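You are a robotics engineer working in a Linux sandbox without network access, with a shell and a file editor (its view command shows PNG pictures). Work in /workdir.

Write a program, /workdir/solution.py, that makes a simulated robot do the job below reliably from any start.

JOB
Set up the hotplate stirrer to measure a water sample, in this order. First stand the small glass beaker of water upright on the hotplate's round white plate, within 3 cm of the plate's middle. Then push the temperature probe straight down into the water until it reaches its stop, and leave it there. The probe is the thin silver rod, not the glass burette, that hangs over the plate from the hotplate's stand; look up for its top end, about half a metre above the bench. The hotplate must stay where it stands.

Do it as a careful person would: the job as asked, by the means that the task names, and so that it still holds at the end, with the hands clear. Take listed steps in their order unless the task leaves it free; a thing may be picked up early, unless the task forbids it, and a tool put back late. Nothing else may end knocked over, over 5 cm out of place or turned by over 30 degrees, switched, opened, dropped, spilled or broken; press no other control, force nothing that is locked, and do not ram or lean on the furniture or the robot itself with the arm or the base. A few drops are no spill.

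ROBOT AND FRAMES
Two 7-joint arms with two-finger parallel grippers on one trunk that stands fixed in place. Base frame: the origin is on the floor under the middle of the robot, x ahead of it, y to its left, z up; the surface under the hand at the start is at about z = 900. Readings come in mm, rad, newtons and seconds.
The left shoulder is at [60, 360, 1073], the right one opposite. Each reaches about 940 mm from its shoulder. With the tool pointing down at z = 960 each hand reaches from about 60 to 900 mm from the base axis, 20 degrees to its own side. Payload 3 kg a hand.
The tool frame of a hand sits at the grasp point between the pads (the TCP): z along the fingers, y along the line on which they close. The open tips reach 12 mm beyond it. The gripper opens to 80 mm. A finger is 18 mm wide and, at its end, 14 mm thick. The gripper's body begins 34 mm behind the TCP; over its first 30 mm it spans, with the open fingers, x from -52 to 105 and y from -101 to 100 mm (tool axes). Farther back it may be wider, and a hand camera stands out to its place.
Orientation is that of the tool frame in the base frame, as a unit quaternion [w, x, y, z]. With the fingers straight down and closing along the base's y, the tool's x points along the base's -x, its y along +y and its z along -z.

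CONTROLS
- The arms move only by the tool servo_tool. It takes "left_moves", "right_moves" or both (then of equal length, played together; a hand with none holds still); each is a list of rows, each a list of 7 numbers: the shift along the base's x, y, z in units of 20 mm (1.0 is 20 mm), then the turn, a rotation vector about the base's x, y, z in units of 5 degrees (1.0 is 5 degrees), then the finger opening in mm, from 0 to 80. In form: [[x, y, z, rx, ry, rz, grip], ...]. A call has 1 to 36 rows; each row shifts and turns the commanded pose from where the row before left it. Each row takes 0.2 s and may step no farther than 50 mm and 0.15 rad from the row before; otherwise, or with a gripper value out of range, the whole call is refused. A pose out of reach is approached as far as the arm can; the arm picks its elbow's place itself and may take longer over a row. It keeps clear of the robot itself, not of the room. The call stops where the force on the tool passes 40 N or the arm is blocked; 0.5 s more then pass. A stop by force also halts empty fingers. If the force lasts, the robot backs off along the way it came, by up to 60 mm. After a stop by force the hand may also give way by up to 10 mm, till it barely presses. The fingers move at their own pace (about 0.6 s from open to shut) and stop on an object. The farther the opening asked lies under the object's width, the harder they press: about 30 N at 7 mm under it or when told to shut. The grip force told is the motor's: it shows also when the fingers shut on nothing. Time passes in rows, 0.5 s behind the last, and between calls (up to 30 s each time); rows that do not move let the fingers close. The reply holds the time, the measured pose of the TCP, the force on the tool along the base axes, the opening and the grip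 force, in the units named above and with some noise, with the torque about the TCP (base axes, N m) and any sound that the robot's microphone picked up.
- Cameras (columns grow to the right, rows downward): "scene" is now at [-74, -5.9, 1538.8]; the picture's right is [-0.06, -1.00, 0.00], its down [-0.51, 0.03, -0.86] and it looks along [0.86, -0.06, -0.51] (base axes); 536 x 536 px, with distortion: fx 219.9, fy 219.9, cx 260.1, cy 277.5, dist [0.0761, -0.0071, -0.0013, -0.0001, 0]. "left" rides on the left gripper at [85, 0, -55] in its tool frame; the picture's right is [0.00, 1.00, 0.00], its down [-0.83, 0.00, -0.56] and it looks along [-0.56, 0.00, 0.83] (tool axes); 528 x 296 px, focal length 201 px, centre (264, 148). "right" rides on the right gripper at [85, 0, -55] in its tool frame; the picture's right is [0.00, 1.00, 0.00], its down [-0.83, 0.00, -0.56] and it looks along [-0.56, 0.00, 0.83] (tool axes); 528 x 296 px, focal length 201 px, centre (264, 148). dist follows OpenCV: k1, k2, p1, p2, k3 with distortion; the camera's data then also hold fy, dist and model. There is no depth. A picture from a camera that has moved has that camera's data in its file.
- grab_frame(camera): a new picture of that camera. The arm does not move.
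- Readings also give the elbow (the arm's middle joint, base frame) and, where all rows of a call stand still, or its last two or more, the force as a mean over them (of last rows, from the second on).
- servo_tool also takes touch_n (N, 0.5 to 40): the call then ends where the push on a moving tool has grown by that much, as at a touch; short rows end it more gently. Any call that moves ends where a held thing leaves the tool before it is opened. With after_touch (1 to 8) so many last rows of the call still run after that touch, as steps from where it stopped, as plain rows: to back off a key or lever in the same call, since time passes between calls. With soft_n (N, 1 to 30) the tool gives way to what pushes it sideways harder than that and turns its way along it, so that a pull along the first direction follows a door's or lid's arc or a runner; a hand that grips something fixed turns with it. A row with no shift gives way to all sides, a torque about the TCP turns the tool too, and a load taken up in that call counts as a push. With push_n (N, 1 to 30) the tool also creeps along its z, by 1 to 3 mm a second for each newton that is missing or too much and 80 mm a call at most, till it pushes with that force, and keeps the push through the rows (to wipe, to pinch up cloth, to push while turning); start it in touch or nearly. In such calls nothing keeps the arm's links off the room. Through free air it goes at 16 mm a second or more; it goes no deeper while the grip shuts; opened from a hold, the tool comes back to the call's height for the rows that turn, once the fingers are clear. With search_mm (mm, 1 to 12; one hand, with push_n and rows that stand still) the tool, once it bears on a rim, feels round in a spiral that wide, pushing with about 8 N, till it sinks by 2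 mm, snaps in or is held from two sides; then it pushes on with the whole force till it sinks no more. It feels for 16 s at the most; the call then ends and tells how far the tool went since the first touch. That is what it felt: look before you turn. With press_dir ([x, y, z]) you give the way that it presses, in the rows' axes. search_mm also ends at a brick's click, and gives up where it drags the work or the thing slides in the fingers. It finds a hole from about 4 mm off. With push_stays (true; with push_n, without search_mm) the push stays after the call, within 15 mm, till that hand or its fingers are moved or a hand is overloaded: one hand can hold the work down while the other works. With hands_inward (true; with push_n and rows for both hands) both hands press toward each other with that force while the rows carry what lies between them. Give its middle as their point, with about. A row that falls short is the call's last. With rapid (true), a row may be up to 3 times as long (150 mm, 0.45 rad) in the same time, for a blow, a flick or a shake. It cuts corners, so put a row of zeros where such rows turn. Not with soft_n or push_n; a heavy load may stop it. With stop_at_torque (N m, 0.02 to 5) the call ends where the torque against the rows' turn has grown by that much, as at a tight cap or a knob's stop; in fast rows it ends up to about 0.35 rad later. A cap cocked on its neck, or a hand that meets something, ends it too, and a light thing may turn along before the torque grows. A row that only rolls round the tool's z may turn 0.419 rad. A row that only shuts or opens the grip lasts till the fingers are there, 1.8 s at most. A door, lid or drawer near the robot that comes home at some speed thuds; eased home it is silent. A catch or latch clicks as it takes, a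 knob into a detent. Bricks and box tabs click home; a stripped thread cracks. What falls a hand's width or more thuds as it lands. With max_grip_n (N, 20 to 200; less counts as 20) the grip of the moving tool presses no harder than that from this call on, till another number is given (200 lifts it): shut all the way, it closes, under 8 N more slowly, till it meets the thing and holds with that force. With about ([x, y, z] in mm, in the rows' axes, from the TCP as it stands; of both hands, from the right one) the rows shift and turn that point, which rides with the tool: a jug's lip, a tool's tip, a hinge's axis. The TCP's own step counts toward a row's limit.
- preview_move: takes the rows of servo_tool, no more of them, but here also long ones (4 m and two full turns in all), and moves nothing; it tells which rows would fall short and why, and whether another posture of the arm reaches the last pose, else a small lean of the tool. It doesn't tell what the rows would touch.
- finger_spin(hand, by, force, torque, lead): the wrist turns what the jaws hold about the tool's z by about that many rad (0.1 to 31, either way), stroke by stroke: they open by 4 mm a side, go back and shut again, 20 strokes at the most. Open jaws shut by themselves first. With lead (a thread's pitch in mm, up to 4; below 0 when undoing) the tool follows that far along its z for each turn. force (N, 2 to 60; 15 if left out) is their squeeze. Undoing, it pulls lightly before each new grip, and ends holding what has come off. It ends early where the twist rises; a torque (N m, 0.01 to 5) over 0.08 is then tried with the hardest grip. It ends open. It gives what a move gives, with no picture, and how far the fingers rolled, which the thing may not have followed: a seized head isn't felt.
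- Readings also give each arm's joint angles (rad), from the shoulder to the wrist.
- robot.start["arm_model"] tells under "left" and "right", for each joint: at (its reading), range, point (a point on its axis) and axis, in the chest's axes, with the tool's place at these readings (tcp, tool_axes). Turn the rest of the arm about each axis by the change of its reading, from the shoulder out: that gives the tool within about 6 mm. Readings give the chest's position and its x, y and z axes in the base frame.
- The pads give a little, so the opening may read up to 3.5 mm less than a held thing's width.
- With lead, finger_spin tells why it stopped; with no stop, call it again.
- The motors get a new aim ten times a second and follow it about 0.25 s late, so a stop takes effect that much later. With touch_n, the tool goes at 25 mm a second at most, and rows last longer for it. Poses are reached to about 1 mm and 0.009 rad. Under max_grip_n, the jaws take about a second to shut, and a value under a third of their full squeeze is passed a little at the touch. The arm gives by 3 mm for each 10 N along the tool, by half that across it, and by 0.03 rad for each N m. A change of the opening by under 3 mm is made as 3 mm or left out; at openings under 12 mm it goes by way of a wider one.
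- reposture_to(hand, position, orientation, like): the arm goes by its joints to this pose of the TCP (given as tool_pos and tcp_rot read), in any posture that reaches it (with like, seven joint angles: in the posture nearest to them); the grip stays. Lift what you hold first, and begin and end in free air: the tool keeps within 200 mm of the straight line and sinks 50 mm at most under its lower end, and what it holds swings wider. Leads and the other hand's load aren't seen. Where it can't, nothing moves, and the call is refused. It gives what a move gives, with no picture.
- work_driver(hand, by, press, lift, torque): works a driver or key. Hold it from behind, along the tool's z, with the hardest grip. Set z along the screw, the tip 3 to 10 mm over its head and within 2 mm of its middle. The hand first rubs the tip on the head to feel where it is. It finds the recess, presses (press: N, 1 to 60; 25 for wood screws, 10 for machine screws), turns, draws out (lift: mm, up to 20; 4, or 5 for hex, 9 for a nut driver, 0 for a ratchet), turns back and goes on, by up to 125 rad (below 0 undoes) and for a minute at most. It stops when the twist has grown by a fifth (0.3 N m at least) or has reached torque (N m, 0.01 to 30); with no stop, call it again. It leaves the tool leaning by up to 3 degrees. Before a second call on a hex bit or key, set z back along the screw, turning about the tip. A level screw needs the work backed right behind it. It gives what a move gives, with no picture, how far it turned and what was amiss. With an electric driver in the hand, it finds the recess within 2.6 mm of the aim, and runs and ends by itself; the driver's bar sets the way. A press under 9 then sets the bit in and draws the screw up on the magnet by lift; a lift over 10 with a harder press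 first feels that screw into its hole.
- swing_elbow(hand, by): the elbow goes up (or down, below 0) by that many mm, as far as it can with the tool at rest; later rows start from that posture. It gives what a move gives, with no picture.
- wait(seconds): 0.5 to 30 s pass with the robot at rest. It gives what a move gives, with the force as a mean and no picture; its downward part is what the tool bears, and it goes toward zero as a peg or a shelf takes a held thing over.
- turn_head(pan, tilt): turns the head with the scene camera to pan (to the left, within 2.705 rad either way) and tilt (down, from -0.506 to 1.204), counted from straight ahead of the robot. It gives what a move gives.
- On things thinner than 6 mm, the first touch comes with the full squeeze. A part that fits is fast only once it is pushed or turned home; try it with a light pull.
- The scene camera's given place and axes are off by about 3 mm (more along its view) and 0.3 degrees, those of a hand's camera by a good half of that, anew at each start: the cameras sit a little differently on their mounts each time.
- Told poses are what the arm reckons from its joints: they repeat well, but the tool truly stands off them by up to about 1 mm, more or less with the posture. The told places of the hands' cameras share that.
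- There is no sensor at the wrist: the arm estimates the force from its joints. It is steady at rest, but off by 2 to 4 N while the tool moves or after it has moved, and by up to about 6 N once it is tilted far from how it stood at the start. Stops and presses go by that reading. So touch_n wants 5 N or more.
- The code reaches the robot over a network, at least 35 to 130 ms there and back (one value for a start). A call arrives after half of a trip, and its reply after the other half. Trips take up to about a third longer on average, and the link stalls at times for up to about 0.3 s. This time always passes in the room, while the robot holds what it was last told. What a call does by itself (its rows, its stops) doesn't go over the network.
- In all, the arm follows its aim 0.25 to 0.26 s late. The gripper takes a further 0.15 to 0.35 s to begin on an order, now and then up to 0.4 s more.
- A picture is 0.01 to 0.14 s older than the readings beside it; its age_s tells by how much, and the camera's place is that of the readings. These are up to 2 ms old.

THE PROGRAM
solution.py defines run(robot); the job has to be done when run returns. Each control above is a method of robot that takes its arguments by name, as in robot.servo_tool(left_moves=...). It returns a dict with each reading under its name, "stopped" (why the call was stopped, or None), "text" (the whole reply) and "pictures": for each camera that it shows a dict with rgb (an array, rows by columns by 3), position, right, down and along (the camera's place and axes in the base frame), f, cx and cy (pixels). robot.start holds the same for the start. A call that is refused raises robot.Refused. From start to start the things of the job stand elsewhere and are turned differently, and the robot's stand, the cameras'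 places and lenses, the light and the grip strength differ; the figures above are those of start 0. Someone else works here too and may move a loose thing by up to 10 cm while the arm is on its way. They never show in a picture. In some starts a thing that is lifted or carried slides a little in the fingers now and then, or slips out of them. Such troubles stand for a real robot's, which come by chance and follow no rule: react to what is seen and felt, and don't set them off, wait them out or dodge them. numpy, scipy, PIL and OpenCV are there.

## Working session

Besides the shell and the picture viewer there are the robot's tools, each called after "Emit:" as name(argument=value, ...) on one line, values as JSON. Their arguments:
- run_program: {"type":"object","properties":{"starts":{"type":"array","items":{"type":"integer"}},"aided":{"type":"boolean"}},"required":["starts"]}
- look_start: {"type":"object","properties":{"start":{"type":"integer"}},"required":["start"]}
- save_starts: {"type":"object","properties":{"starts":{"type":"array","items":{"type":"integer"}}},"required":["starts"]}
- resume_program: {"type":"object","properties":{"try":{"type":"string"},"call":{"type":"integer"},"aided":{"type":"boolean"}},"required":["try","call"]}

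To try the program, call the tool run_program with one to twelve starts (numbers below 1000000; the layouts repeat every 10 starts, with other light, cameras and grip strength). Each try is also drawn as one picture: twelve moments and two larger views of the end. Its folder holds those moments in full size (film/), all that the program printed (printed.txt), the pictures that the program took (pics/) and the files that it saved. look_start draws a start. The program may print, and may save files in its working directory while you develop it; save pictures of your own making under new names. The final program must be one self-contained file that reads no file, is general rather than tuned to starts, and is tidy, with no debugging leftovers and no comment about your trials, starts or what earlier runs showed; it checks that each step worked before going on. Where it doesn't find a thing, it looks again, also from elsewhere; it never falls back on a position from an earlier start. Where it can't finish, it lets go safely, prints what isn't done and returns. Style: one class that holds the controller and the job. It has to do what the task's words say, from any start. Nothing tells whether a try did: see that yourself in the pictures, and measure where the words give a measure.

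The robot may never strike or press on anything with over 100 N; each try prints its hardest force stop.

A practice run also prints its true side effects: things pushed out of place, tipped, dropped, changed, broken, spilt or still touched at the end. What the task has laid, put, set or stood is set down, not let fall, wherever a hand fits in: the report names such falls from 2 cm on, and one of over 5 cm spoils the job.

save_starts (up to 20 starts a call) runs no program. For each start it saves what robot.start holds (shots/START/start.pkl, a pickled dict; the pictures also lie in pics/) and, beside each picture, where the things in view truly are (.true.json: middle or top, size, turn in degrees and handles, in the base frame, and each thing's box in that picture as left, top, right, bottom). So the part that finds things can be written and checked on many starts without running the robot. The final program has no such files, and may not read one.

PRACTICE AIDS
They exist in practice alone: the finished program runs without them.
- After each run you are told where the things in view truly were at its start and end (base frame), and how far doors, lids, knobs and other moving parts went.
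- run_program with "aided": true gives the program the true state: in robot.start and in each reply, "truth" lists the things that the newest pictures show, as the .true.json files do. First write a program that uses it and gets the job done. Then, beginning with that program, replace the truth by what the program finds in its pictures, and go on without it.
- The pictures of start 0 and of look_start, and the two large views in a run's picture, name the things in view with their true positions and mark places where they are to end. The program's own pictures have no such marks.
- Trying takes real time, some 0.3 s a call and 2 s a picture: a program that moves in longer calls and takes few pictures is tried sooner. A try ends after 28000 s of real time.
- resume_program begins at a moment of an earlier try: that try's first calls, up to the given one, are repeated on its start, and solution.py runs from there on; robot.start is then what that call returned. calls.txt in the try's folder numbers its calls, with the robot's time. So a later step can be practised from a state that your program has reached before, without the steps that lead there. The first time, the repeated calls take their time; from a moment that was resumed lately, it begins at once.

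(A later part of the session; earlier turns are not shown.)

Emit:
run_program(starts=[2,3,5,6,7,8,9,20,37,45,53,48], aided=true)

```text
start 2: the program ran to its end; ended at 54 s after 43 calls; force stops 0; side effects: none; picture: runs/010_start2/film.png
truly, at the start (base frame, mm): small glass beaker middle [364.0, 65.0, 936.0], turned -74.0 degrees; round hot plate top [613.0, 21.0, 983.0], turned -90.0 degrees; temperature probe middle [630.0, 32.0, 1350.0], slid to 0.0 (shut 0.0, open 108.0); plastic stopper middle [545.0, 533.0, 1109.0], turned -90.0 degrees; glass stopper middle [804.0, 403.0, 1097.0], turned -98.0 degrees; glass stopper middle [816.0, 281.0, 1108.0], turned 110.0 degrees; burette middle [604.0, 23.0, 1278.0], turned -90.0 degrees; stoppered tube middle [545.0, 533.0, 1007.0], turned -90.0 degrees; mantle knob middle [522.0, -353.0, 964.0], turned to 0.0 degrees (shut 0.0, open 270.0); heating mantle middle [605.0, -312.0, 974.0], turned -90.0 degrees; volumetric flask middle [592.0, 375.0, 972.0], turned -21.0 degrees; volumetric flask middle [527.0, 369.0, 970.0], turned 5.0 degrees; volumetric flask middle [661.0, 372.0, 971.0], turned -47.0 degrees; volumetric flask middle [474.0, 372.0, 969.0], turned -29.0 degrees; volumetric flask middle [592.0, 459.0, 965.0], turned -8.0 degrees; volumetric flask middle [543.0, 458.0, 966.0], turned -42.0 degrees
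truly, at the end (base frame, mm): small glass beaker middle [626.0, 31.0, 1019.0], turned -72.0 degrees; round hot plate top [613.0, 22.0, 983.0], turned -90.0 degrees; temperature probe middle [630.0, 32.0, 1242.0], slid to 108.0 (shut 0.0, open 108.0); burette middle [604.0, 23.0, 1278.0], turned -90.0 degrees; burette valve middle [612.0, 4.0, 1150.0], turned to 0.0 degrees (shut 0.0, open 180.0); plastic stopper middle [545.0, 533.0, 1109.0], turned -90.0 degrees; glass stopper middle [804.0, 403.0, 1097.0], turned -98.0 degrees; glass stopper middle [816.0, 281.0, 1108.0], turned 110.0 degrees; stoppered tube middle [545.0, 533.0, 1007.0], turned -90.0 degrees; volumetric flask middle [592.0, 375.0, 972.0], turned -21.0 degrees; volumetric flask middle [527.0, 369.0, 970.0], turned 5.0 degrees; volumetric flask middle [661.0, 372.0, 971.0], turned -47.0 degrees; volumetric flask middle [474.0, 372.0, 969.0], turned -29.0 degrees; volumetric flask middle [592.0, 459.0, 965.0], turned -8.0 degrees; volumetric flask middle [543.0, 458.0, 966.0], turned -42.0 degrees; volumetric flask middle [484.0, 451.0, 967.0], turned -16.0 degrees
truly, parts that move: temperature probe slides from 0 (shut) to 108 (open) mm: 0 at the start, 0 to 108 on the way, 108 at the end; mantle knob turns from 0 (shut) to 270 (open) degrees: 0 at the start, 0 to 0 on the way, 0 at the end; burette valve turns from 0 (shut) to 180 (open) degrees: 0 at the start, 0 to 0 on the way, 0 at the end; stir knob turns from 0 (shut) to 270 (open) degrees: 0 at the start, 0 to 0 on the way, 0 at the end; heat knob turns from 0 (shut) to 270 (open) degrees: 0 at the start, 0 to 0 on the way, 0 at the end; hotplate power switch turns from 0 (shut) to 24 (open) degrees: 0 at the start, 0 to 0 on the way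, 0 at the end; pear funnel stopcock turns from 0 (shut) to 90 (open) degrees: 90 at the start, 90 to 90 on the way, 90 at the end; top stirrer drawer unit drawer slides from 0 (shut) to 475 (open) mm: 0 at the start, 0 to 0 on the way, 0 at the end

start 3: the program ran to its end; ended at 58 s after 43 calls; force stops 0; side effects: none; picture: runs/010_start3/film.png
truly, at the start (base frame, mm): small glass beaker middle [395.0, 58.0, 936.0], turned -103.0 degrees; round hot plate top [663.0, 21.0, 983.0], turned -90.0 degrees; temperature probe middle [680.0, 32.0, 1350.0], slid to 0.0 (shut 0.0, open 108.0); plastic stopper middle [595.0, 533.0, 1109.0], turned -90.0 degrees; mantle knob middle [572.0, -353.0, 964.0], turned to 0.0 degrees (shut 0.0, open 270.0); burette middle [654.0, 23.0, 1278.0], turned -90.0 degrees; stoppered tube middle [595.0, 533.0, 1007.0], turned -90.0 degrees; glass stopper middle [854.0, 403.0, 1097.0], turned -98.0 degrees; heating mantle middle [655.0, -312.0, 974.0], turned -90.0 degrees; volumetric flask middle [577.0, 369.0, 970.0], turned 5.0 degrees; glass stopper middle [866.0, 281.0, 1108.0], turned 110.0 degrees; volumetric flask middle [524.0, 372.0, 969.0], turned -29.0 degrees; volumetric flask middle [642.0, 375.0, 972.0], turned -21.0 degrees; volumetric flask middle [534.0, 451.0, 967.0], turned -16.0 degrees; round flask middle [463.0, -181.0, 1017.0], turned 123.0 degrees; volumetric flask middle [593.0, 458.0, 966.0], turned -42.0 degrees
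truly, at the end (base frame, mm): small glass beaker middle [674.0, 30.0, 1019.0], turned -103.0 degrees; round hot plate top [663.0, 22.0, 983.0], turned -90.0 degrees; temperature probe middle [680.0, 32.0, 1242.0], slid to 108.0 (shut 0.0, open 108.0); burette middle [654.0, 23.0, 1278.0], turned -90.0 degrees; burette valve middle [662.0, 4.0, 1150.0], turned to 0.0 degrees (shut 0.0, open 180.0); plastic stopper middle [595.0, 533.0, 1109.0], turned -90.0 degrees; stoppered tube middle [595.0, 533.0, 1007.0], turned -90.0 degrees; glass stopper middle [854.0, 403.0, 1097.0], turned -98.0 degrees; volumetric flask middle [577.0, 369.0, 970.0], turned 5.0 degrees; glass stopper middle [866.0, 281.0, 1108.0], turned 110.0 degrees; volumetric flask middle [524.0, 372.0, 969.0], turned -29.0 degrees; volumetric flask middle [642.0, 375.0, 972.0], turned -21.0 degrees; volumetric flask middle [534.0, 451.0, 967.0], turned -16.0 degrees; volumetric flask middle [593.0, 458.0, 966.0], turned -42.0 degrees; volumetric flask middle [468.0, 376.0, 967.0], turned -3.0 degrees; volumetric flask middle [642.0, 459.0, 965.0], turned -8.0 degrees
truly, parts that move: temperature probe slides from 0 (shut) to 108 (open) mm: 0 at the start, 0 to 108 on the way, 108 at the end; mantle knob turns from 0 (shut) to 270 (open) degrees: 0 at the start, 0 to 0 on the way, 0 at the end; burette valve turns from 0 (shut) to 180 (open) degrees: 0 at the start, 0 to 0 on the way, 0 at the end; stir knob turns from 0 (shut) to 270 (open) degrees: 0 at the start, 0 to 0 on the way, 0 at the end; heat knob turns from 0 (shut) to 270 (open) degrees: 0 at the start, 0 to 0 on the way, 0 at the end; hotplate power switch turns from 0 (shut) to 24 (open) degrees: 0 at the start, 0 to 0 on the way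, 0 at the end; pear funnel stopcock turns from 0 (shut) to 90 (open) degrees: 90 at the start, 90 to 90 on the way, 90 at the end; top stirrer drawer unit drawer slides from 0 (shut) to 475 (open) mm: 0 at the start, 0 to 0 on the way, 0 at the end

start 5: the program ran to its end; ended at 57 s after 43 calls; force stops 0; side effects: none; picture: runs/010_start5/film.png
truly, at the start (base frame, mm): small glass beaker middle [381.0, 3.0, 936.0], turned -5.0 degrees; round hot plate top [613.0, 21.0, 983.0], turned -90.0 degrees; temperature probe middle [630.0, 32.0, 1350.0], slid to 0.0 (shut 0.0, open 108.0); plastic stopper middle [545.0, 533.0, 1109.0], turned -90.0 degrees; glass stopper middle [804.0, 403.0, 1097.0], turned -98.0 degrees; glass stopper middle [816.0, 281.0, 1108.0], turned 110.0 degrees; burette middle [604.0, 23.0, 1278.0], turned -90.0 degrees; stoppered tube middle [545.0, 533.0, 1007.0], turned -90.0 degrees; mantle knob middle [522.0, -353.0, 964.0], turned to 0.0 degrees (shut 0.0, open 270.0); heating mantle middle [605.0, -312.0, 974.0], turned -90.0 degrees; volumetric flask middle [592.0, 375.0, 972.0], turned -21.0 degrees; volumetric flask middle [527.0, 369.0, 970.0], turned 5.0 degrees; volumetric flask middle [661.0, 372.0, 971.0], turned -47.0 degrees; volumetric flask middle [474.0, 372.0, 969.0], turned -29.0 degrees; volumetric flask middle [592.0, 459.0, 965.0], turned -8.0 degrees; volumetric flask middle [543.0, 458.0, 966.0], turned -42.0 degrees
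truly, at the end (base frame, mm): small glass beaker middle [625.0, 29.0, 1019.0], turned -6.0 degrees; round hot plate top [613.0, 22.0, 983.0], turned -90.0 degrees; temperature probe middle [630.0, 32.0, 1242.0], slid to 108.0 (shut 0.0, open 108.0); burette middle [604.0, 23.0, 1278.0], turned -90.0 degrees; burette valve middle [612.0, 4.0, 1150.0], turned to 0.0 degrees (shut 0.0, open 180.0); plastic stopper middle [545.0, 533.0, 1109.0], turned -90.0 degrees; glass stopper middle [804.0, 403.0, 1097.0], turned -98.0 degrees; glass stopper middle [816.0, 281.0, 1108.0], turned 110.0 degrees; stoppered tube middle [545.0, 533.0, 1007.0], turned -90.0 degrees; volumetric flask middle [592.0, 375.0, 972.0], turned -21.0 degrees; volumetric flask middle [527.0, 369.0, 970.0], turned 5.0 degrees; volumetric flask middle [661.0, 372.0, 971.0], turned -47.0 degrees; volumetric flask middle [474.0, 372.0, 969.0], turned -29.0 degrees; volumetric flask middle [592.0, 459.0, 965.0], turned -8.0 degrees; volumetric flask middle [543.0, 458.0, 966.0], turned -42.0 degrees; volumetric flask middle [484.0, 451.0, 967.0], turned -16.0 degrees
truly, parts that move: temperature probe slides from 0 (shut) to 108 (open) mm: 0 at the start, 0 to 108 on the way, 108 at the end; mantle knob turns from 0 (shut) to 270 (open) degrees: 0 at the start, 0 to 0 on the way, 0 at the end; burette valve turns from 0 (shut) to 180 (open) degrees: 0 at the start, 0 to 0 on the way, 0 at the end; stir knob turns from 0 (shut) to 270 (open) degrees: 0 at the start, 0 to 0 on the way, 0 at the end; heat knob turns from 0 (shut) to 270 (open) degrees: 0 at the start, 0 to 0 on the way, 0 at the end; hotplate power switch turns from 0 (shut) to 24 (open) degrees: 0 at the start, 0 to 0 on the way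, 0 at the end; pear funnel stopcock turns from 0 (shut) to 90 (open) degrees: 90 at the start, 90 to 90 on the way, 90 at the end; top stirrer drawer unit drawer slides from 0 (shut) to 475 (open) mm: 0 at the start, 0 to 0 on the way, 0 at the end

start 6: the program ran to its end; ended at 59 s after 43 calls; force stops 0; side effects: none; picture: runs/010_start6/film.png
truly, at the start (base frame, mm): small glass beaker middle [452.0, 84.0, 936.0], turned -8.0 degrees; round hot plate top [713.0, 21.0, 983.0], turned -90.0 degrees; temperature probe middle [730.0, 32.0, 1350.0], slid to 0.0 (shut 0.0, open 108.0); plastic stopper middle [645.0, 533.0, 1109.0], turned -90.0 degrees; mantle knob middle [622.0, -353.0, 964.0], turned to 0.0 degrees (shut 0.0, open 270.0); stoppered tube middle [645.0, 533.0, 1007.0], turned -90.0 degrees; burette middle [704.0, 23.0, 1278.0], turned -90.0 degrees; volumetric flask middle [574.0, 372.0, 969.0], turned -29.0 degrees; volumetric flask middle [627.0, 369.0, 970.0], turned 5.0 degrees; round flask middle [513.0, -181.0, 1017.0], turned 123.0 degrees; volumetric flask middle [518.0, 376.0, 967.0], turned -3.0 degrees; heating mantle middle [705.0, -312.0, 974.0], turned -90.0 degrees; volumetric flask middle [509.0, 424.0, 969.0], turned -50.0 degrees; volumetric flask middle [584.0, 451.0, 967.0], turned -16.0 degrees; volumetric flask middle [692.0, 375.0, 972.0], turned -21.0 degrees; volumetric flask middle [643.0, 458.0, 966.0], turned -42.0 degrees
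truly, at the end (base frame, mm): small glass beaker middle [725.0, 30.0, 1019.0], turned -9.0 degrees; round hot plate top [713.0, 21.0, 983.0], turned -90.0 degrees; temperature probe middle [730.0, 32.0, 1242.0], slid to 108.0 (shut 0.0, open 108.0); burette middle [704.0, 23.0, 1278.0], turned -90.0 degrees; burette valve middle [712.0, 4.0, 1150.0], turned to 0.0 degrees (shut 0.0, open 180.0); plastic stopper middle [645.0, 533.0, 1109.0], turned -90.0 degrees; stoppered tube middle [645.0, 533.0, 1007.0], turned -90.0 degrees; volumetric flask middle [574.0, 372.0, 969.0], turned -29.0 degrees; volumetric flask middle [627.0, 369.0, 970.0], turned 5.0 degrees; volumetric flask middle [518.0, 376.0, 967.0], turned -3.0 degrees; volumetric flask middle [509.0, 424.0, 969.0], turned -50.0 degrees; volumetric flask middle [584.0, 451.0, 967.0], turned -16.0 degrees; volumetric flask middle [692.0, 375.0, 972.0], turned -21.0 degrees; volumetric flask middle [643.0, 458.0, 966.0], turned -42.0 degrees; glass stopper middle [904.0, 403.0, 1097.0], turned -98.0 degrees; volumetric flask middle [692.0, 459.0, 965.0], turned -8.0 degrees
truly, parts that move: temperature probe slides from 0 (shut) to 108 (open) mm: 0 at the start, 0 to 108 on the way, 108 at the end; mantle knob turns from 0 (shut) to 270 (open) degrees: 0 at the start, 0 to 0 on the way, 0 at the end; burette valve turns from 0 (shut) to 180 (open) degrees: 0 at the start, 0 to 0 on the way, 0 at the end; stir knob turns from 0 (shut) to 270 (open) degrees: 0 at the start, 0 to 0 on the way, 0 at the end; heat knob turns from 0 (shut) to 270 (open) degrees: 0 at the start, 0 to 0 on the way, 0 at the end; hotplate power switch turns from 0 (shut) to 24 (open) degrees: 0 at the start, 0 to 0 on the way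, 0 at the end; pear funnel stopcock turns from 0 (shut) to 90 (open) degrees: 90 at the start, 90 to 90 on the way, 90 at the end; top stirrer drawer unit drawer slides from 0 (shut) to 475 (open) mm: 0 at the start, 0 to 0 on the way, 0 at the end

start 7: the program ran to its end; ended at 56 s after 43 calls; force stops 0; side effects: none; picture: runs/010_start7/film.png
truly, at the start (base frame, mm): small glass beaker middle [490.0, -111.0, 936.0], turned -96.0 degrees; round hot plate top [713.0, -179.0, 983.0], turned -90.0 degrees; temperature probe middle [730.0, -168.0, 1350.0], slid to 0.0 (shut 0.0, open 108.0); plastic stopper middle [645.0, 333.0, 1109.0], turned -90.0 degrees; nozzle cap middle [619.0, 433.0, 1035.0], turned -40.0 degrees; stoppered tube middle [645.0, 333.0, 1007.0], turned -90.0 degrees; dispensing bottle middle [619.0, 433.0, 960.0], turned -40.0 degrees; volumetric flask middle [584.0, 251.0, 967.0], turned -16.0 degrees; volumetric flask middle [643.0, 258.0, 966.0], turned -42.0 degrees; volumetric flask middle [509.0, 224.0, 969.0], turned -50.0 degrees; volumetric flask middle [692.0, 259.0, 965.0], turned -8.0 degrees; long test tube rack middle [712.0, 321.0, 940.0], turned 0.0 degrees; volumetric flask middle [574.0, 172.0, 969.0], turned -29.0 degrees; volumetric flask middle [518.0, 176.0, 967.0], turned -3.0 degrees; volumetric flask middle [627.0, 169.0, 970.0], turned 5.0 degrees; glass stopper middle [664.0, 714.0, 1099.0], turned 110.0 degrees
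truly, at the end (base frame, mm): small glass beaker middle [726.0, -171.0, 1019.0], turned -99.0 degrees; round hot plate top [713.0, -178.0, 983.0], turned -90.0 degrees; temperature probe middle [730.0, -168.0, 1242.0], slid to 108.0 (shut 0.0, open 108.0); burette middle [704.0, -177.0, 1278.0], turned -90.0 degrees; plastic stopper middle [645.0, 333.0, 1109.0], turned -90.0 degrees; burette valve middle [712.0, -196.0, 1150.0], turned to 0.0 degrees (shut 0.0, open 180.0); nozzle cap middle [619.0, 433.0, 1035.0], turned -40.0 degrees; stoppered tube middle [645.0, 333.0, 1007.0], turned -90.0 degrees; dispensing bottle middle [619.0, 433.0, 960.0], turned -40.0 degrees; volumetric flask middle [584.0, 251.0, 967.0], turned -16.0 degrees; volumetric flask middle [643.0, 258.0, 966.0], turned -42.0 degrees; volumetric flask middle [509.0, 224.0, 969.0], turned -50.0 degrees; volumetric flask middle [692.0, 259.0, 965.0], turned -8.0 degrees; long test tube rack middle [712.0, 321.0, 940.0], turned 0.0 degrees; volumetric flask middle [574.0, 172.0, 969.0], turned -29.0 degrees; round flask middle [513.0, -381.0, 1017.0], turned 123.0 degrees
truly, parts that move: temperature probe slides from 0 (shut) to 108 (open) mm: 0 at the start, 0 to 108 on the way, 108 at the end; burette valve turns from 0 (shut) to 180 (open) degrees: 0 at the start, 0 to 0 on the way, 0 at the end; stir knob turns from 0 (shut) to 270 (open) degrees: 0 at the start, 0 to 0 on the way, 0 at the end; heat knob turns from 0 (shut) to 270 (open) degrees: 0 at the start, 0 to 0 on the way, 0 at the end; pear funnel stopcock turns from 0 (shut) to 90 (open) degrees: 90 at the start, 90 to 90 on the way, 90 at the end; top stirrer drawer unit drawer slides from 0 (shut) to 475 (open) mm: 0 at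 the start, 0 to 0 on the way, 0 at the end; bench tap knob turns from 0 (shut) to 180 (open) degrees: 0 at the start, 0 to 0 on the way, 0 at the end

start 8: the program ran to its end; ended at 55 s after 43 calls; force stops 0; side effects: none; picture: runs/010_start8/film.png
truly, at the start (base frame, mm): small glass beaker middle [423.0, 27.0, 936.0], turned -4.0 degrees; round hot plate top [663.0, 71.0, 983.0], turned -90.0 degrees; temperature probe middle [680.0, 82.0, 1350.0], slid to 0.0 (shut 0.0, open 108.0); burette middle [654.0, 73.0, 1278.0], turned -90.0 degrees; plastic stopper middle [595.0, 583.0, 1109.0], turned -90.0 degrees; mantle knob middle [572.0, -303.0, 964.0], turned to 0.0 degrees (shut 0.0, open 270.0); glass stopper middle [866.0, 331.0, 1108.0], turned 110.0 degrees; burette valve middle [662.0, 54.0, 1150.0], turned to 0.0 degrees (shut 0.0, open 180.0); glass stopper middle [854.0, 453.0, 1097.0], turned -98.0 degrees; volumetric flask middle [577.0, 419.0, 970.0], turned 5.0 degrees; heating mantle middle [655.0, -262.0, 974.0], turned -90.0 degrees; volumetric flask middle [524.0, 422.0, 969.0], turned -29.0 degrees; volumetric flask middle [642.0, 425.0, 972.0], turned -21.0 degrees; stoppered tube middle [595.0, 583.0, 1007.0], turned -90.0 degrees; volumetric flask middle [468.0, 426.0, 967.0], turned -3.0 degrees; small glass beaker middle [605.0, -460.0, 936.0], turned -94.0 degrees
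truly, at the end (base frame, mm): small glass beaker middle [676.0, 78.0, 1019.0], turned 2.0 degrees; round hot plate top [663.0, 72.0, 983.0], turned -90.0 degrees; temperature probe middle [680.0, 82.0, 1242.0], slid to 108.0 (shut 0.0, open 108.0); burette middle [654.0, 73.0, 1278.0], turned -90.0 degrees; burette valve middle [662.0, 54.0, 1150.0], turned to 0.0 degrees (shut 0.0, open 180.0); plastic stopper middle [595.0, 583.0, 1109.0], turned -90.0 degrees; glass stopper middle [866.0, 331.0, 1108.0], turned 110.0 degrees; glass stopper middle [854.0, 453.0, 1097.0], turned -98.0 degrees; volumetric flask middle [577.0, 419.0, 970.0], turned 5.0 degrees; volumetric flask middle [524.0, 422.0, 969.0], turned -29.0 degrees; volumetric flask middle [642.0, 425.0, 972.0], turned -21.0 degrees; stoppered tube middle [595.0, 583.0, 1007.0], turned -90.0 degrees; volumetric flask middle [468.0, 426.0, 967.0], turned -3.0 degrees; volumetric flask middle [711.0, 422.0, 971.0], turned -47.0 degrees; volumetric flask middle [534.0, 501.0, 967.0], turned -16.0 degrees; volumetric flask middle [593.0, 508.0, 966.0], turned -42.0 degrees
truly, parts that move: temperature probe slides from 0 (shut) to 108 (open) mm: 0 at the start, 0 to 108 on the way, 108 at the end; mantle knob turns from 0 (shut) to 270 (open) degrees: 0 at the start, 0 to 0 on the way, 0 at the end; burette valve turns from 0 (shut) to 180 (open) degrees: 0 at the start, 0 to 0 on the way, 0 at the end; stir knob turns from 0 (shut) to 270 (open) degrees: 0 at the start, 0 to 0 on the way, 0 at the end; heat knob turns from 0 (shut) to 270 (open) degrees: 0 at the start, 0 to 0 on the way, 0 at the end; hotplate power switch turns from 0 (shut) to 24 (open) degrees: 0 at the start, 0 to 0 on the way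, 0 at the end; pear funnel stopcock turns from 0 (shut) to 90 (open) degrees: 90 at the start, 90 to 90 on the way, 90 at the end; top stirrer drawer unit drawer slides from 0 (shut) to 475 (open) mm: 0 at the start, 0 to 0 on the way, 0 at the end

start 9: the program ran to its end; ended at 52 s after 43 calls; force stops 0; side effects: none; picture: runs/010_start9/film.png
truly, at the start (base frame, mm): small glass beaker middle [401.0, 83.0, 936.0], turned -156.0 degrees; round hot plate top [663.0, 71.0, 983.0], turned -90.0 degrees; temperature probe middle [680.0, 82.0, 1350.0], slid to 0.0 (shut 0.0, open 108.0); burette middle [654.0, 73.0, 1278.0], turned -90.0 degrees; plastic stopper middle [595.0, 583.0, 1109.0], turned -90.0 degrees; mantle knob middle [572.0, -303.0, 964.0], turned to 0.0 degrees (shut 0.0, open 270.0); glass stopper middle [866.0, 331.0, 1108.0], turned 110.0 degrees; burette valve middle [662.0, 54.0, 1150.0], turned to 0.0 degrees (shut 0.0, open 180.0); glass stopper middle [854.0, 453.0, 1097.0], turned -98.0 degrees; volumetric flask middle [577.0, 419.0, 970.0], turned 5.0 degrees; heating mantle middle [655.0, -262.0, 974.0], turned -90.0 degrees; volumetric flask middle [524.0, 422.0, 969.0], turned -29.0 degrees; volumetric flask middle [642.0, 425.0, 972.0], turned -21.0 degrees; stoppered tube middle [595.0, 583.0, 1007.0], turned -90.0 degrees; volumetric flask middle [468.0, 426.0, 967.0], turned -3.0 degrees; small glass beaker middle [605.0, -460.0, 936.0], turned -94.0 degrees
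truly, at the end (base frame, mm): small glass beaker middle [674.0, 78.0, 1019.0], turned -157.0 degrees; round hot plate top [663.0, 72.0, 983.0], turned -90.0 degrees; temperature probe middle [680.0, 82.0, 1242.0], slid to 108.0 (shut 0.0, open 108.0); burette middle [654.0, 73.0, 1278.0], turned -90.0 degrees; burette valve middle [662.0, 54.0, 1150.0], turned to 0.0 degrees (shut 0.0, open 180.0); plastic stopper middle [595.0, 583.0, 1109.0], turned -90.0 degrees; glass stopper middle [866.0, 331.0, 1108.0], turned 110.0 degrees; glass stopper middle [854.0, 453.0, 1097.0], turned -98.0 degrees; volumetric flask middle [577.0, 419.0, 970.0], turned 5.0 degrees; volumetric flask middle [524.0, 422.0, 969.0], turned -29.0 degrees; volumetric flask middle [642.0, 425.0, 972.0], turned -21.0 degrees; stoppered tube middle [595.0, 583.0, 1007.0], turned -90.0 degrees; volumetric flask middle [468.0, 426.0, 967.0], turned -3.0 degrees; volumetric flask middle [711.0, 422.0, 971.0], turned -47.0 degrees; volumetric flask middle [534.0, 501.0, 967.0], turned -16.0 degrees; volumetric flask middle [593.0, 508.0, 966.0], turned -42.0 degrees
truly, parts that move: temperature probe slides from 0 (shut) to 108 (open) mm: 0 at the start, 0 to 108 on the way, 108 at the end; mantle knob turns from 0 (shut) to 270 (open) degrees: 0 at the start, 0 to 0 on the way, 0 at the end; burette valve turns from 0 (shut) to 180 (open) degrees: 0 at the start, 0 to 0 on the way, 0 at the end; stir knob turns from 0 (shut) to 270 (open) degrees: 0 at the start, 0 to 0 on the way, 0 at the end; heat knob turns from 0 (shut) to 270 (open) degrees: 0 at the start, 0 to 0 on the way, 0 at the end; hotplate power switch turns from 0 (shut) to 24 (open) degrees: 0 at the start, 0 to 0 on the way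, 0 at the end; pear funnel stopcock turns from 0 (shut) to 90 (open) degrees: 90 at the start, 90 to 90 on the way, 90 at the end; top stirrer drawer unit drawer slides from 0 (shut) to 475 (open) mm: 0 at the start, 0 to 0 on the way, 0 at the end

start 20: the program ran to its end; ended at 58 s after 43 calls; force stops 0; side effects: none; picture: runs/010_start20/film.png
truly, at the start (base frame, mm): small glass beaker middle [365.0, -55.0, 936.0], turned 82.0 degrees; round hot plate top [613.0, -79.0, 983.0], turned -90.0 degrees; temperature probe middle [630.0, -68.0, 1350.0], slid to 0.0 (shut 0.0, open 108.0); plastic stopper middle [545.0, 433.0, 1109.0], turned -90.0 degrees; burette middle [604.0, -77.0, 1278.0], turned -90.0 degrees; stoppered tube middle [545.0, 433.0, 1007.0], turned -90.0 degrees; burette valve middle [612.0, -96.0, 1150.0], turned to 0.0 degrees (shut 0.0, open 180.0); glass stopper middle [804.0, 303.0, 1097.0], turned -98.0 degrees; nozzle cap middle [519.0, 533.0, 1035.0], turned -40.0 degrees; heating mantle middle [605.0, -412.0, 974.0], turned -90.0 degrees; mantle knob middle [522.0, -453.0, 964.0], turned to 0.0 degrees (shut 0.0, open 270.0); round flask middle [413.0, -281.0, 1017.0], turned 123.0 degrees; glass stopper middle [816.0, 181.0, 1108.0], turned 110.0 degrees; volumetric flask middle [592.0, 359.0, 965.0], turned -8.0 degrees; volumetric flask middle [543.0, 358.0, 966.0], turned -42.0 degrees; volumetric flask middle [592.0, 275.0, 972.0], turned -21.0 degrees
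truly, at the end (base frame, mm): small glass beaker middle [626.0, -72.0, 1019.0], turned 81.0 degrees; round hot plate top [613.0, -78.0, 983.0], turned -90.0 degrees; temperature probe middle [630.0, -68.0, 1242.0], slid to 108.0 (shut 0.0, open 108.0); burette middle [604.0, -77.0, 1278.0], turned -90.0 degrees; plastic stopper middle [545.0, 433.0, 1109.0], turned -90.0 degrees; burette valve middle [612.0, -96.0, 1150.0], turned to 0.0 degrees (shut 0.0, open 180.0); stoppered tube middle [545.0, 433.0, 1007.0], turned -90.0 degrees; glass stopper middle [804.0, 303.0, 1097.0], turned -98.0 degrees; nozzle cap middle [519.0, 533.0, 1035.0], turned -40.0 degrees; glass stopper middle [816.0, 181.0, 1108.0], turned 110.0 degrees; volumetric flask middle [592.0, 359.0, 965.0], turned -8.0 degrees; volumetric flask middle [543.0, 358.0, 966.0], turned -42.0 degrees; volumetric flask middle [592.0, 275.0, 972.0], turned -21.0 degrees; volumetric flask middle [484.0, 351.0, 967.0], turned -16.0 degrees; volumetric flask middle [527.0, 269.0, 970.0], turned 5.0 degrees; volumetric flask middle [661.0, 272.0, 971.0], turned -47.0 degrees
truly, parts that move: temperature probe slides from 0 (shut) to 108 (open) mm: 0 at the start, 0 to 108 on the way, 108 at the end; burette valve turns from 0 (shut) to 180 (open) degrees: 0 at the start, 0 to 0 on the way, 0 at the end; mantle knob turns from 0 (shut) to 270 (open) degrees: 0 at the start, 0 to 0 on the way, 0 at the end; stir knob turns from 0 (shut) to 270 (open) degrees: 0 at the start, 0 to 0 on the way, 0 at the end; heat knob turns from 0 (shut) to 270 (open) degrees: 0 at the start, 0 to 0 on the way, 0 at the end; hotplate power switch turns from 0 (shut) to 24 (open) degrees: 0 at the start, 0 to 0 on the way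, 0 at the end; pear funnel stopcock turns from 0 (shut) to 90 (open) degrees: 90 at the start, 90 to 90 on the way, 90 at the end; top stirrer drawer unit drawer slides from 0 (shut) to 475 (open) mm: 0 at the start, 0 to 0 on the way, 0 at the end

start 37: the program ran to its end; ended at 55 s after 43 calls; force stops 0; side effects: none; picture: runs/010_start37/film.png
truly, at the start (base frame, mm): small glass beaker middle [490.0, -111.0, 936.0], turned -96.0 degrees; round hot plate top [713.0, -179.0, 983.0], turned -90.0 degrees; temperature probe middle [730.0, -168.0, 1350.0], slid to 0.0 (shut 0.0, open 108.0); plastic stopper middle [645.0, 333.0, 1109.0], turned -90.0 degrees; nozzle cap middle [619.0, 433.0, 1035.0], turned -40.0 degrees; stoppered tube middle [645.0, 333.0, 1007.0], turned -90.0 degrees; dispensing bottle middle [619.0, 433.0, 960.0], turned -40.0 degrees; volumetric flask middle [584.0, 251.0, 967.0], turned -16.0 degrees; volumetric flask middle [643.0, 258.0, 966.0], turned -42.0 degrees; volumetric flask middle [509.0, 224.0, 969.0], turned -50.0 degrees; volumetric flask middle [692.0, 259.0, 965.0], turned -8.0 degrees; long test tube rack middle [712.0, 321.0, 940.0], turned 0.0 degrees; volumetric flask middle [574.0, 172.0, 969.0], turned -29.0 degrees; volumetric flask middle [518.0, 176.0, 967.0], turned -3.0 degrees; volumetric flask middle [627.0, 169.0, 970.0], turned 5.0 degrees; glass stopper middle [664.0, 714.0, 1099.0], turned 110.0 degrees
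truly, at the end (base frame, mm): small glass beaker middle [724.0, -172.0, 1019.0], turned -99.0 degrees; round hot plate top [713.0, -178.0, 983.0], turned -90.0 degrees; temperature probe middle [730.0, -168.0, 1242.0], slid to 108.0 (shut 0.0, open 108.0); burette middle [704.0, -177.0, 1278.0], turned -90.0 degrees; plastic stopper middle [645.0, 333.0, 1109.0], turned -90.0 degrees; burette valve middle [712.0, -196.0, 1150.0], turned to 0.0 degrees (shut 0.0, open 180.0); nozzle cap middle [619.0, 433.0, 1035.0], turned -40.0 degrees; stoppered tube middle [645.0, 333.0, 1007.0], turned -90.0 degrees; dispensing bottle middle [619.0, 433.0, 960.0], turned -40.0 degrees; volumetric flask middle [584.0, 251.0, 967.0], turned -16.0 degrees; volumetric flask middle [643.0, 258.0, 966.0], turned -42.0 degrees; volumetric flask middle [509.0, 224.0, 969.0], turned -50.0 degrees; volumetric flask middle [692.0, 259.0, 965.0], turned -8.0 degrees; long test tube rack middle [712.0, 321.0, 940.0], turned 0.0 degrees; volumetric flask middle [574.0, 172.0, 969.0], turned -29.0 degrees; round flask middle [513.0, -381.0, 1017.0], turned 123.0 degrees
truly, parts that move: temperature probe slides from 0 (shut) to 108 (open) mm: 0 at the start, 0 to 108 on the way, 108 at the end; burette valve turns from 0 (shut) to 180 (open) degrees: 0 at the start, 0 to 0 on the way, 0 at the end; stir knob turns from 0 (shut) to 270 (open) degrees: 0 at the start, 0 to 0 on the way, 0 at the end; heat knob turns from 0 (shut) to 270 (open) degrees: 0 at the start, 0 to 0 on the way, 0 at the end; pear funnel stopcock turns from 0 (shut) to 90 (open) degrees: 90 at the start, 90 to 90 on the way, 90 at the end; top stirrer drawer unit drawer slides from 0 (shut) to 475 (open) mm: 0 at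 the start, 0 to 0 on the way, 0 at the end; bench tap knob turns from 0 (shut) to 180 (open) degrees: 0 at the start, 0 to 0 on the way, 0 at the end

start 45: the program ran to its end; ended at 57 s after 43 calls; force stops 0; side effects: none; picture: runs/010_start45/film.png
truly, at the start (base frame, mm): small glass beaker middle [381.0, 3.0, 936.0], turned -5.0 degrees; round hot plate top [613.0, 21.0, 983.0], turned -90.0 degrees; temperature probe middle [630.0, 32.0, 1350.0], slid to 0.0 (shut 0.0, open 108.0); plastic stopper middle [545.0, 533.0, 1109.0], turned -90.0 degrees; glass stopper middle [804.0, 403.0, 1097.0], turned -98.0 degrees; glass stopper middle [816.0, 281.0, 1108.0], turned 110.0 degrees; burette middle [604.0, 23.0, 1278.0], turned -90.0 degrees; stoppered tube middle [545.0, 533.0, 1007.0], turned -90.0 degrees; mantle knob middle [522.0, -353.0, 964.0], turned to 0.0 degrees (shut 0.0, open 270.0); heating mantle middle [605.0, -312.0, 974.0], turned -90.0 degrees; volumetric flask middle [592.0, 375.0, 972.0], turned -21.0 degrees; volumetric flask middle [527.0, 369.0, 970.0], turned 5.0 degrees; volumetric flask middle [661.0, 372.0, 971.0], turned -47.0 degrees; volumetric flask middle [474.0, 372.0, 969.0], turned -29.0 degrees; volumetric flask middle [592.0, 459.0, 965.0], turned -8.0 degrees; volumetric flask middle [543.0, 458.0, 966.0], turned -42.0 degrees
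truly, at the end (base frame, mm): small glass beaker middle [625.0, 29.0, 1019.0], turned 2.0 degrees; round hot plate top [613.0, 22.0, 983.0], turned -90.0 degrees; temperature probe middle [630.0, 32.0, 1242.0], slid to 108.0 (shut 0.0, open 108.0); burette middle [604.0, 23.0, 1278.0], turned -90.0 degrees; burette valve middle [612.0, 4.0, 1150.0], turned to 0.0 degrees (shut 0.0, open 180.0); plastic stopper middle [545.0, 533.0, 1109.0], turned -90.0 degrees; glass stopper middle [804.0, 403.0, 1097.0], turned -98.0 degrees; glass stopper middle [816.0, 281.0, 1108.0], turned 110.0 degrees; stoppered tube middle [545.0, 533.0, 1007.0], turned -90.0 degrees; volumetric flask middle [592.0, 375.0, 972.0], turned -21.0 degrees; volumetric flask middle [527.0, 369.0, 970.0], turned 5.0 degrees; volumetric flask middle [661.0, 372.0, 971.0], turned -47.0 degrees; volumetric flask middle [474.0, 372.0, 969.0], turned -29.0 degrees; volumetric flask middle [592.0, 459.0, 965.0], turned -8.0 degrees; volumetric flask middle [543.0, 458.0, 966.0], turned -42.0 degrees; volumetric flask middle [484.0, 451.0, 967.0], turned -16.0 degrees
truly, parts that move: temperature probe slides from 0 (shut) to 108 (open) mm: 0 at the start, 0 to 108 on the way, 108 at the end; mantle knob turns from 0 (shut) to 270 (open) degrees: 0 at the start, 0 to 0 on the way, 0 at the end; burette valve turns from 0 (shut) to 180 (open) degrees: 0 at the start, 0 to 0 on the way, 0 at the end; stir knob turns from 0 (shut) to 270 (open) degrees: 0 at the start, 0 to 0 on the way, 0 at the end; heat knob turns from 0 (shut) to 270 (open) degrees: 0 at the start, 0 to 0 on the way, 0 at the end; hotplate power switch turns from 0 (shut) to 24 (open) degrees: 0 at the start, 0 to 0 on the way,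 0 at the end; pear funnel stopcock turns from 0 (shut) to 90 (open) degrees: 90 at the start, 90 to 90 on the way, 90 at the end; top stirrer drawer unit drawer slides from 0 (shut) to 475 (open) mm: 0 at the start, 0 to 0 on the way, 0 at the end

start 53: the program ran to its end; ended at 56 s after 43 calls; force stops 0; side effects: none; picture: runs/010_start53/film.png
truly, at the start (base frame, mm): small glass beaker middle [395.0, 58.0, 936.0], turned -103.0 degrees; round hot plate top [663.0, 21.0, 983.0], turned -90.0 degrees; temperature probe middle [680.0, 32.0, 1350.0], slid to 0.0 (shut 0.0, open 108.0); plastic stopper middle [595.0, 533.0, 1109.0], turned -90.0 degrees; mantle knob middle [572.0, -353.0, 964.0], turned to 0.0 degrees (shut 0.0, open 270.0); burette middle [654.0, 23.0, 1278.0], turned -90.0 degrees; stoppered tube middle [595.0, 533.0, 1007.0], turned -90.0 degrees; glass stopper middle [854.0, 403.0, 1097.0], turned -98.0 degrees; heating mantle middle [655.0, -312.0, 974.0], turned -90.0 degrees; volumetric flask middle [577.0, 369.0, 970.0], turned 5.0 degrees; glass stopper middle [866.0, 281.0, 1108.0], turned 110.0 degrees; volumetric flask middle [524.0, 372.0, 969.0], turned -29.0 degrees; volumetric flask middle [642.0, 375.0, 972.0], turned -21.0 degrees; volumetric flask middle [534.0, 451.0, 967.0], turned -16.0 degrees; round flask middle [463.0, -181.0, 1017.0], turned 123.0 degrees; volumetric flask middle [593.0, 458.0, 966.0], turned -42.0 degrees
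truly, at the end (base frame, mm): small glass beaker middle [676.0, 28.0, 1019.0], turned -104.0 degrees; round hot plate top [663.0, 22.0, 983.0], turned -90.0 degrees; temperature probe middle [680.0, 32.0, 1242.0], slid to 108.0 (shut 0.0, open 108.0); burette middle [654.0, 23.0, 1278.0], turned -90.0 degrees; burette valve middle [662.0, 4.0, 1150.0], turned to 0.0 degrees (shut 0.0, open 180.0); plastic stopper middle [595.0, 533.0, 1109.0], turned -90.0 degrees; stoppered tube middle [595.0, 533.0, 1007.0], turned -90.0 degrees; glass stopper middle [854.0, 403.0, 1097.0], turned -98.0 degrees; volumetric flask middle [577.0, 369.0, 970.0], turned 5.0 degrees; glass stopper middle [866.0, 281.0, 1108.0], turned 110.0 degrees; volumetric flask middle [524.0, 372.0, 969.0], turned -29.0 degrees; volumetric flask middle [642.0, 375.0, 972.0], turned -21.0 degrees; volumetric flask middle [534.0, 451.0, 967.0], turned -16.0 degrees; volumetric flask middle [593.0, 458.0, 966.0], turned -42.0 degrees; volumetric flask middle [468.0, 376.0, 967.0], turned -3.0 degrees; volumetric flask middle [642.0, 459.0, 965.0], turned -8.0 degrees
truly, parts that move: temperature probe slides from 0 (shut) to 108 (open) mm: 0 at the start, 0 to 108 on the way, 108 at the end; mantle knob turns from 0 (shut) to 270 (open) degrees: 0 at the start, 0 to 0 on the way, 0 at the end; burette valve turns from 0 (shut) to 180 (open) degrees: 0 at the start, 0 to 0 on the way, 0 at the end; stir knob turns from 0 (shut) to 270 (open) degrees: 0 at the start, 0 to 0 on the way, 0 at the end; heat knob turns from 0 (shut) to 270 (open) degrees: 0 at the start, 0 to 0 on the way, 0 at the end; hotplate power switch turns from 0 (shut) to 24 (open) degrees: 0 at the start, 0 to 0 on the way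, 0 at the end; pear funnel stopcock turns from 0 (shut) to 90 (open) degrees: 90 at the start, 90 to 90 on the way, 90 at the end; top stirrer drawer unit drawer slides from 0 (shut) to 475 (open) mm: 0 at the start, 0 to 0 on the way, 0 at the end

start 48: the program ran to its end; ended at 55 s after 43 calls; force stops 0; side effects: none; picture: runs/010_start48/film.png
truly, at the start (base frame, mm): small glass beaker middle [423.0, 27.0, 936.0], turned -4.0 degrees; round hot plate top [663.0, 71.0, 983.0], turned -90.0 degrees; temperature probe middle [680.0, 82.0, 1350.0], slid to 0.0 (shut 0.0, open 108.0); burette middle [654.0, 73.0, 1278.0], turned -90.0 degrees; plastic stopper middle [595.0, 583.0, 1109.0], turned -90.0 degrees; mantle knob middle [572.0, -303.0, 964.0], turned to 0.0 degrees (shut 0.0, open 270.0); glass stopper middle [866.0, 331.0, 1108.0], turned 110.0 degrees; burette valve middle [662.0, 54.0, 1150.0], turned to 0.0 degrees (shut 0.0, open 180.0); glass stopper middle [854.0, 453.0, 1097.0], turned -98.0 degrees; volumetric flask middle [577.0, 419.0, 970.0], turned 5.0 degrees; heating mantle middle [655.0, -262.0, 974.0], turned -90.0 degrees; volumetric flask middle [524.0, 422.0, 969.0], turned -29.0 degrees; volumetric flask middle [642.0, 425.0, 972.0], turned -21.0 degrees; stoppered tube middle [595.0, 583.0, 1007.0], turned -90.0 degrees; volumetric flask middle [468.0, 426.0, 967.0], turned -3.0 degrees; small glass beaker middle [605.0, -460.0, 936.0], turned -94.0 degrees
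truly, at the end (base frame, mm): small glass beaker middle [677.0, 78.0, 1019.0], turned -7.0 degrees; round hot plate top [663.0, 72.0, 983.0], turned -90.0 degrees; temperature probe middle [680.0, 82.0, 1242.0], slid to 108.0 (shut 0.0, open 108.0); burette middle [654.0, 73.0, 1278.0], turned -90.0 degrees; burette valve middle [662.0, 54.0, 1150.0], turned to 0.0 degrees (shut 0.0, open 180.0); plastic stopper middle [595.0, 583.0, 1109.0], turned -90.0 degrees; glass stopper middle [866.0, 331.0, 1108.0], turned 110.0 degrees; glass stopper middle [854.0, 453.0, 1097.0], turned -98.0 degrees; volumetric flask middle [577.0, 419.0, 970.0], turned 5.0 degrees; volumetric flask middle [524.0, 422.0, 969.0], turned -29.0 degrees; volumetric flask middle [642.0, 425.0, 972.0], turned -21.0 degrees; stoppered tube middle [595.0, 583.0, 1007.0], turned -90.0 degrees; volumetric flask middle [468.0, 426.0, 967.0], turned -3.0 degrees; volumetric flask middle [711.0, 422.0, 971.0], turned -47.0 degrees; volumetric flask middle [534.0, 501.0, 967.0], turned -16.0 degrees; volumetric flask middle [593.0, 508.0, 966.0], turned -42.0 degrees
truly, parts that move: temperature probe slides from 0 (shut) to 108 (open) mm: 0 at the start, 0 to 108 on the way, 108 at the end; mantle knob turns from 0 (shut) to 270 (open) degrees: 0 at the start, 0 to 0 on the way, 0 at the end; burette valve turns from 0 (shut) to 180 (open) degrees: 0 at the start, 0 to 0 on the way, 0 at the end; stir knob turns from 0 (shut) to 270 (open) degrees: 0 at the start, 0 to 0 on the way, 0 at the end; heat knob turns from 0 (shut) to 270 (open) degrees: 0 at the start, 0 to 0 on the way, 0 at the end; hotplate power switch turns from 0 (shut) to 24 (open) degrees: 0 at the start, 0 to 0 on the way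, 0 at the end; pear funnel stopcock turns from 0 (shut) to 90 (open) degrees: 90 at the start, 90 to 90 on the way, 90 at the end; top stirrer drawer unit drawer slides from 0 (shut) to 475 (open) mm: 0 at the start, 0 to 0 on the way, 0 at the end
```

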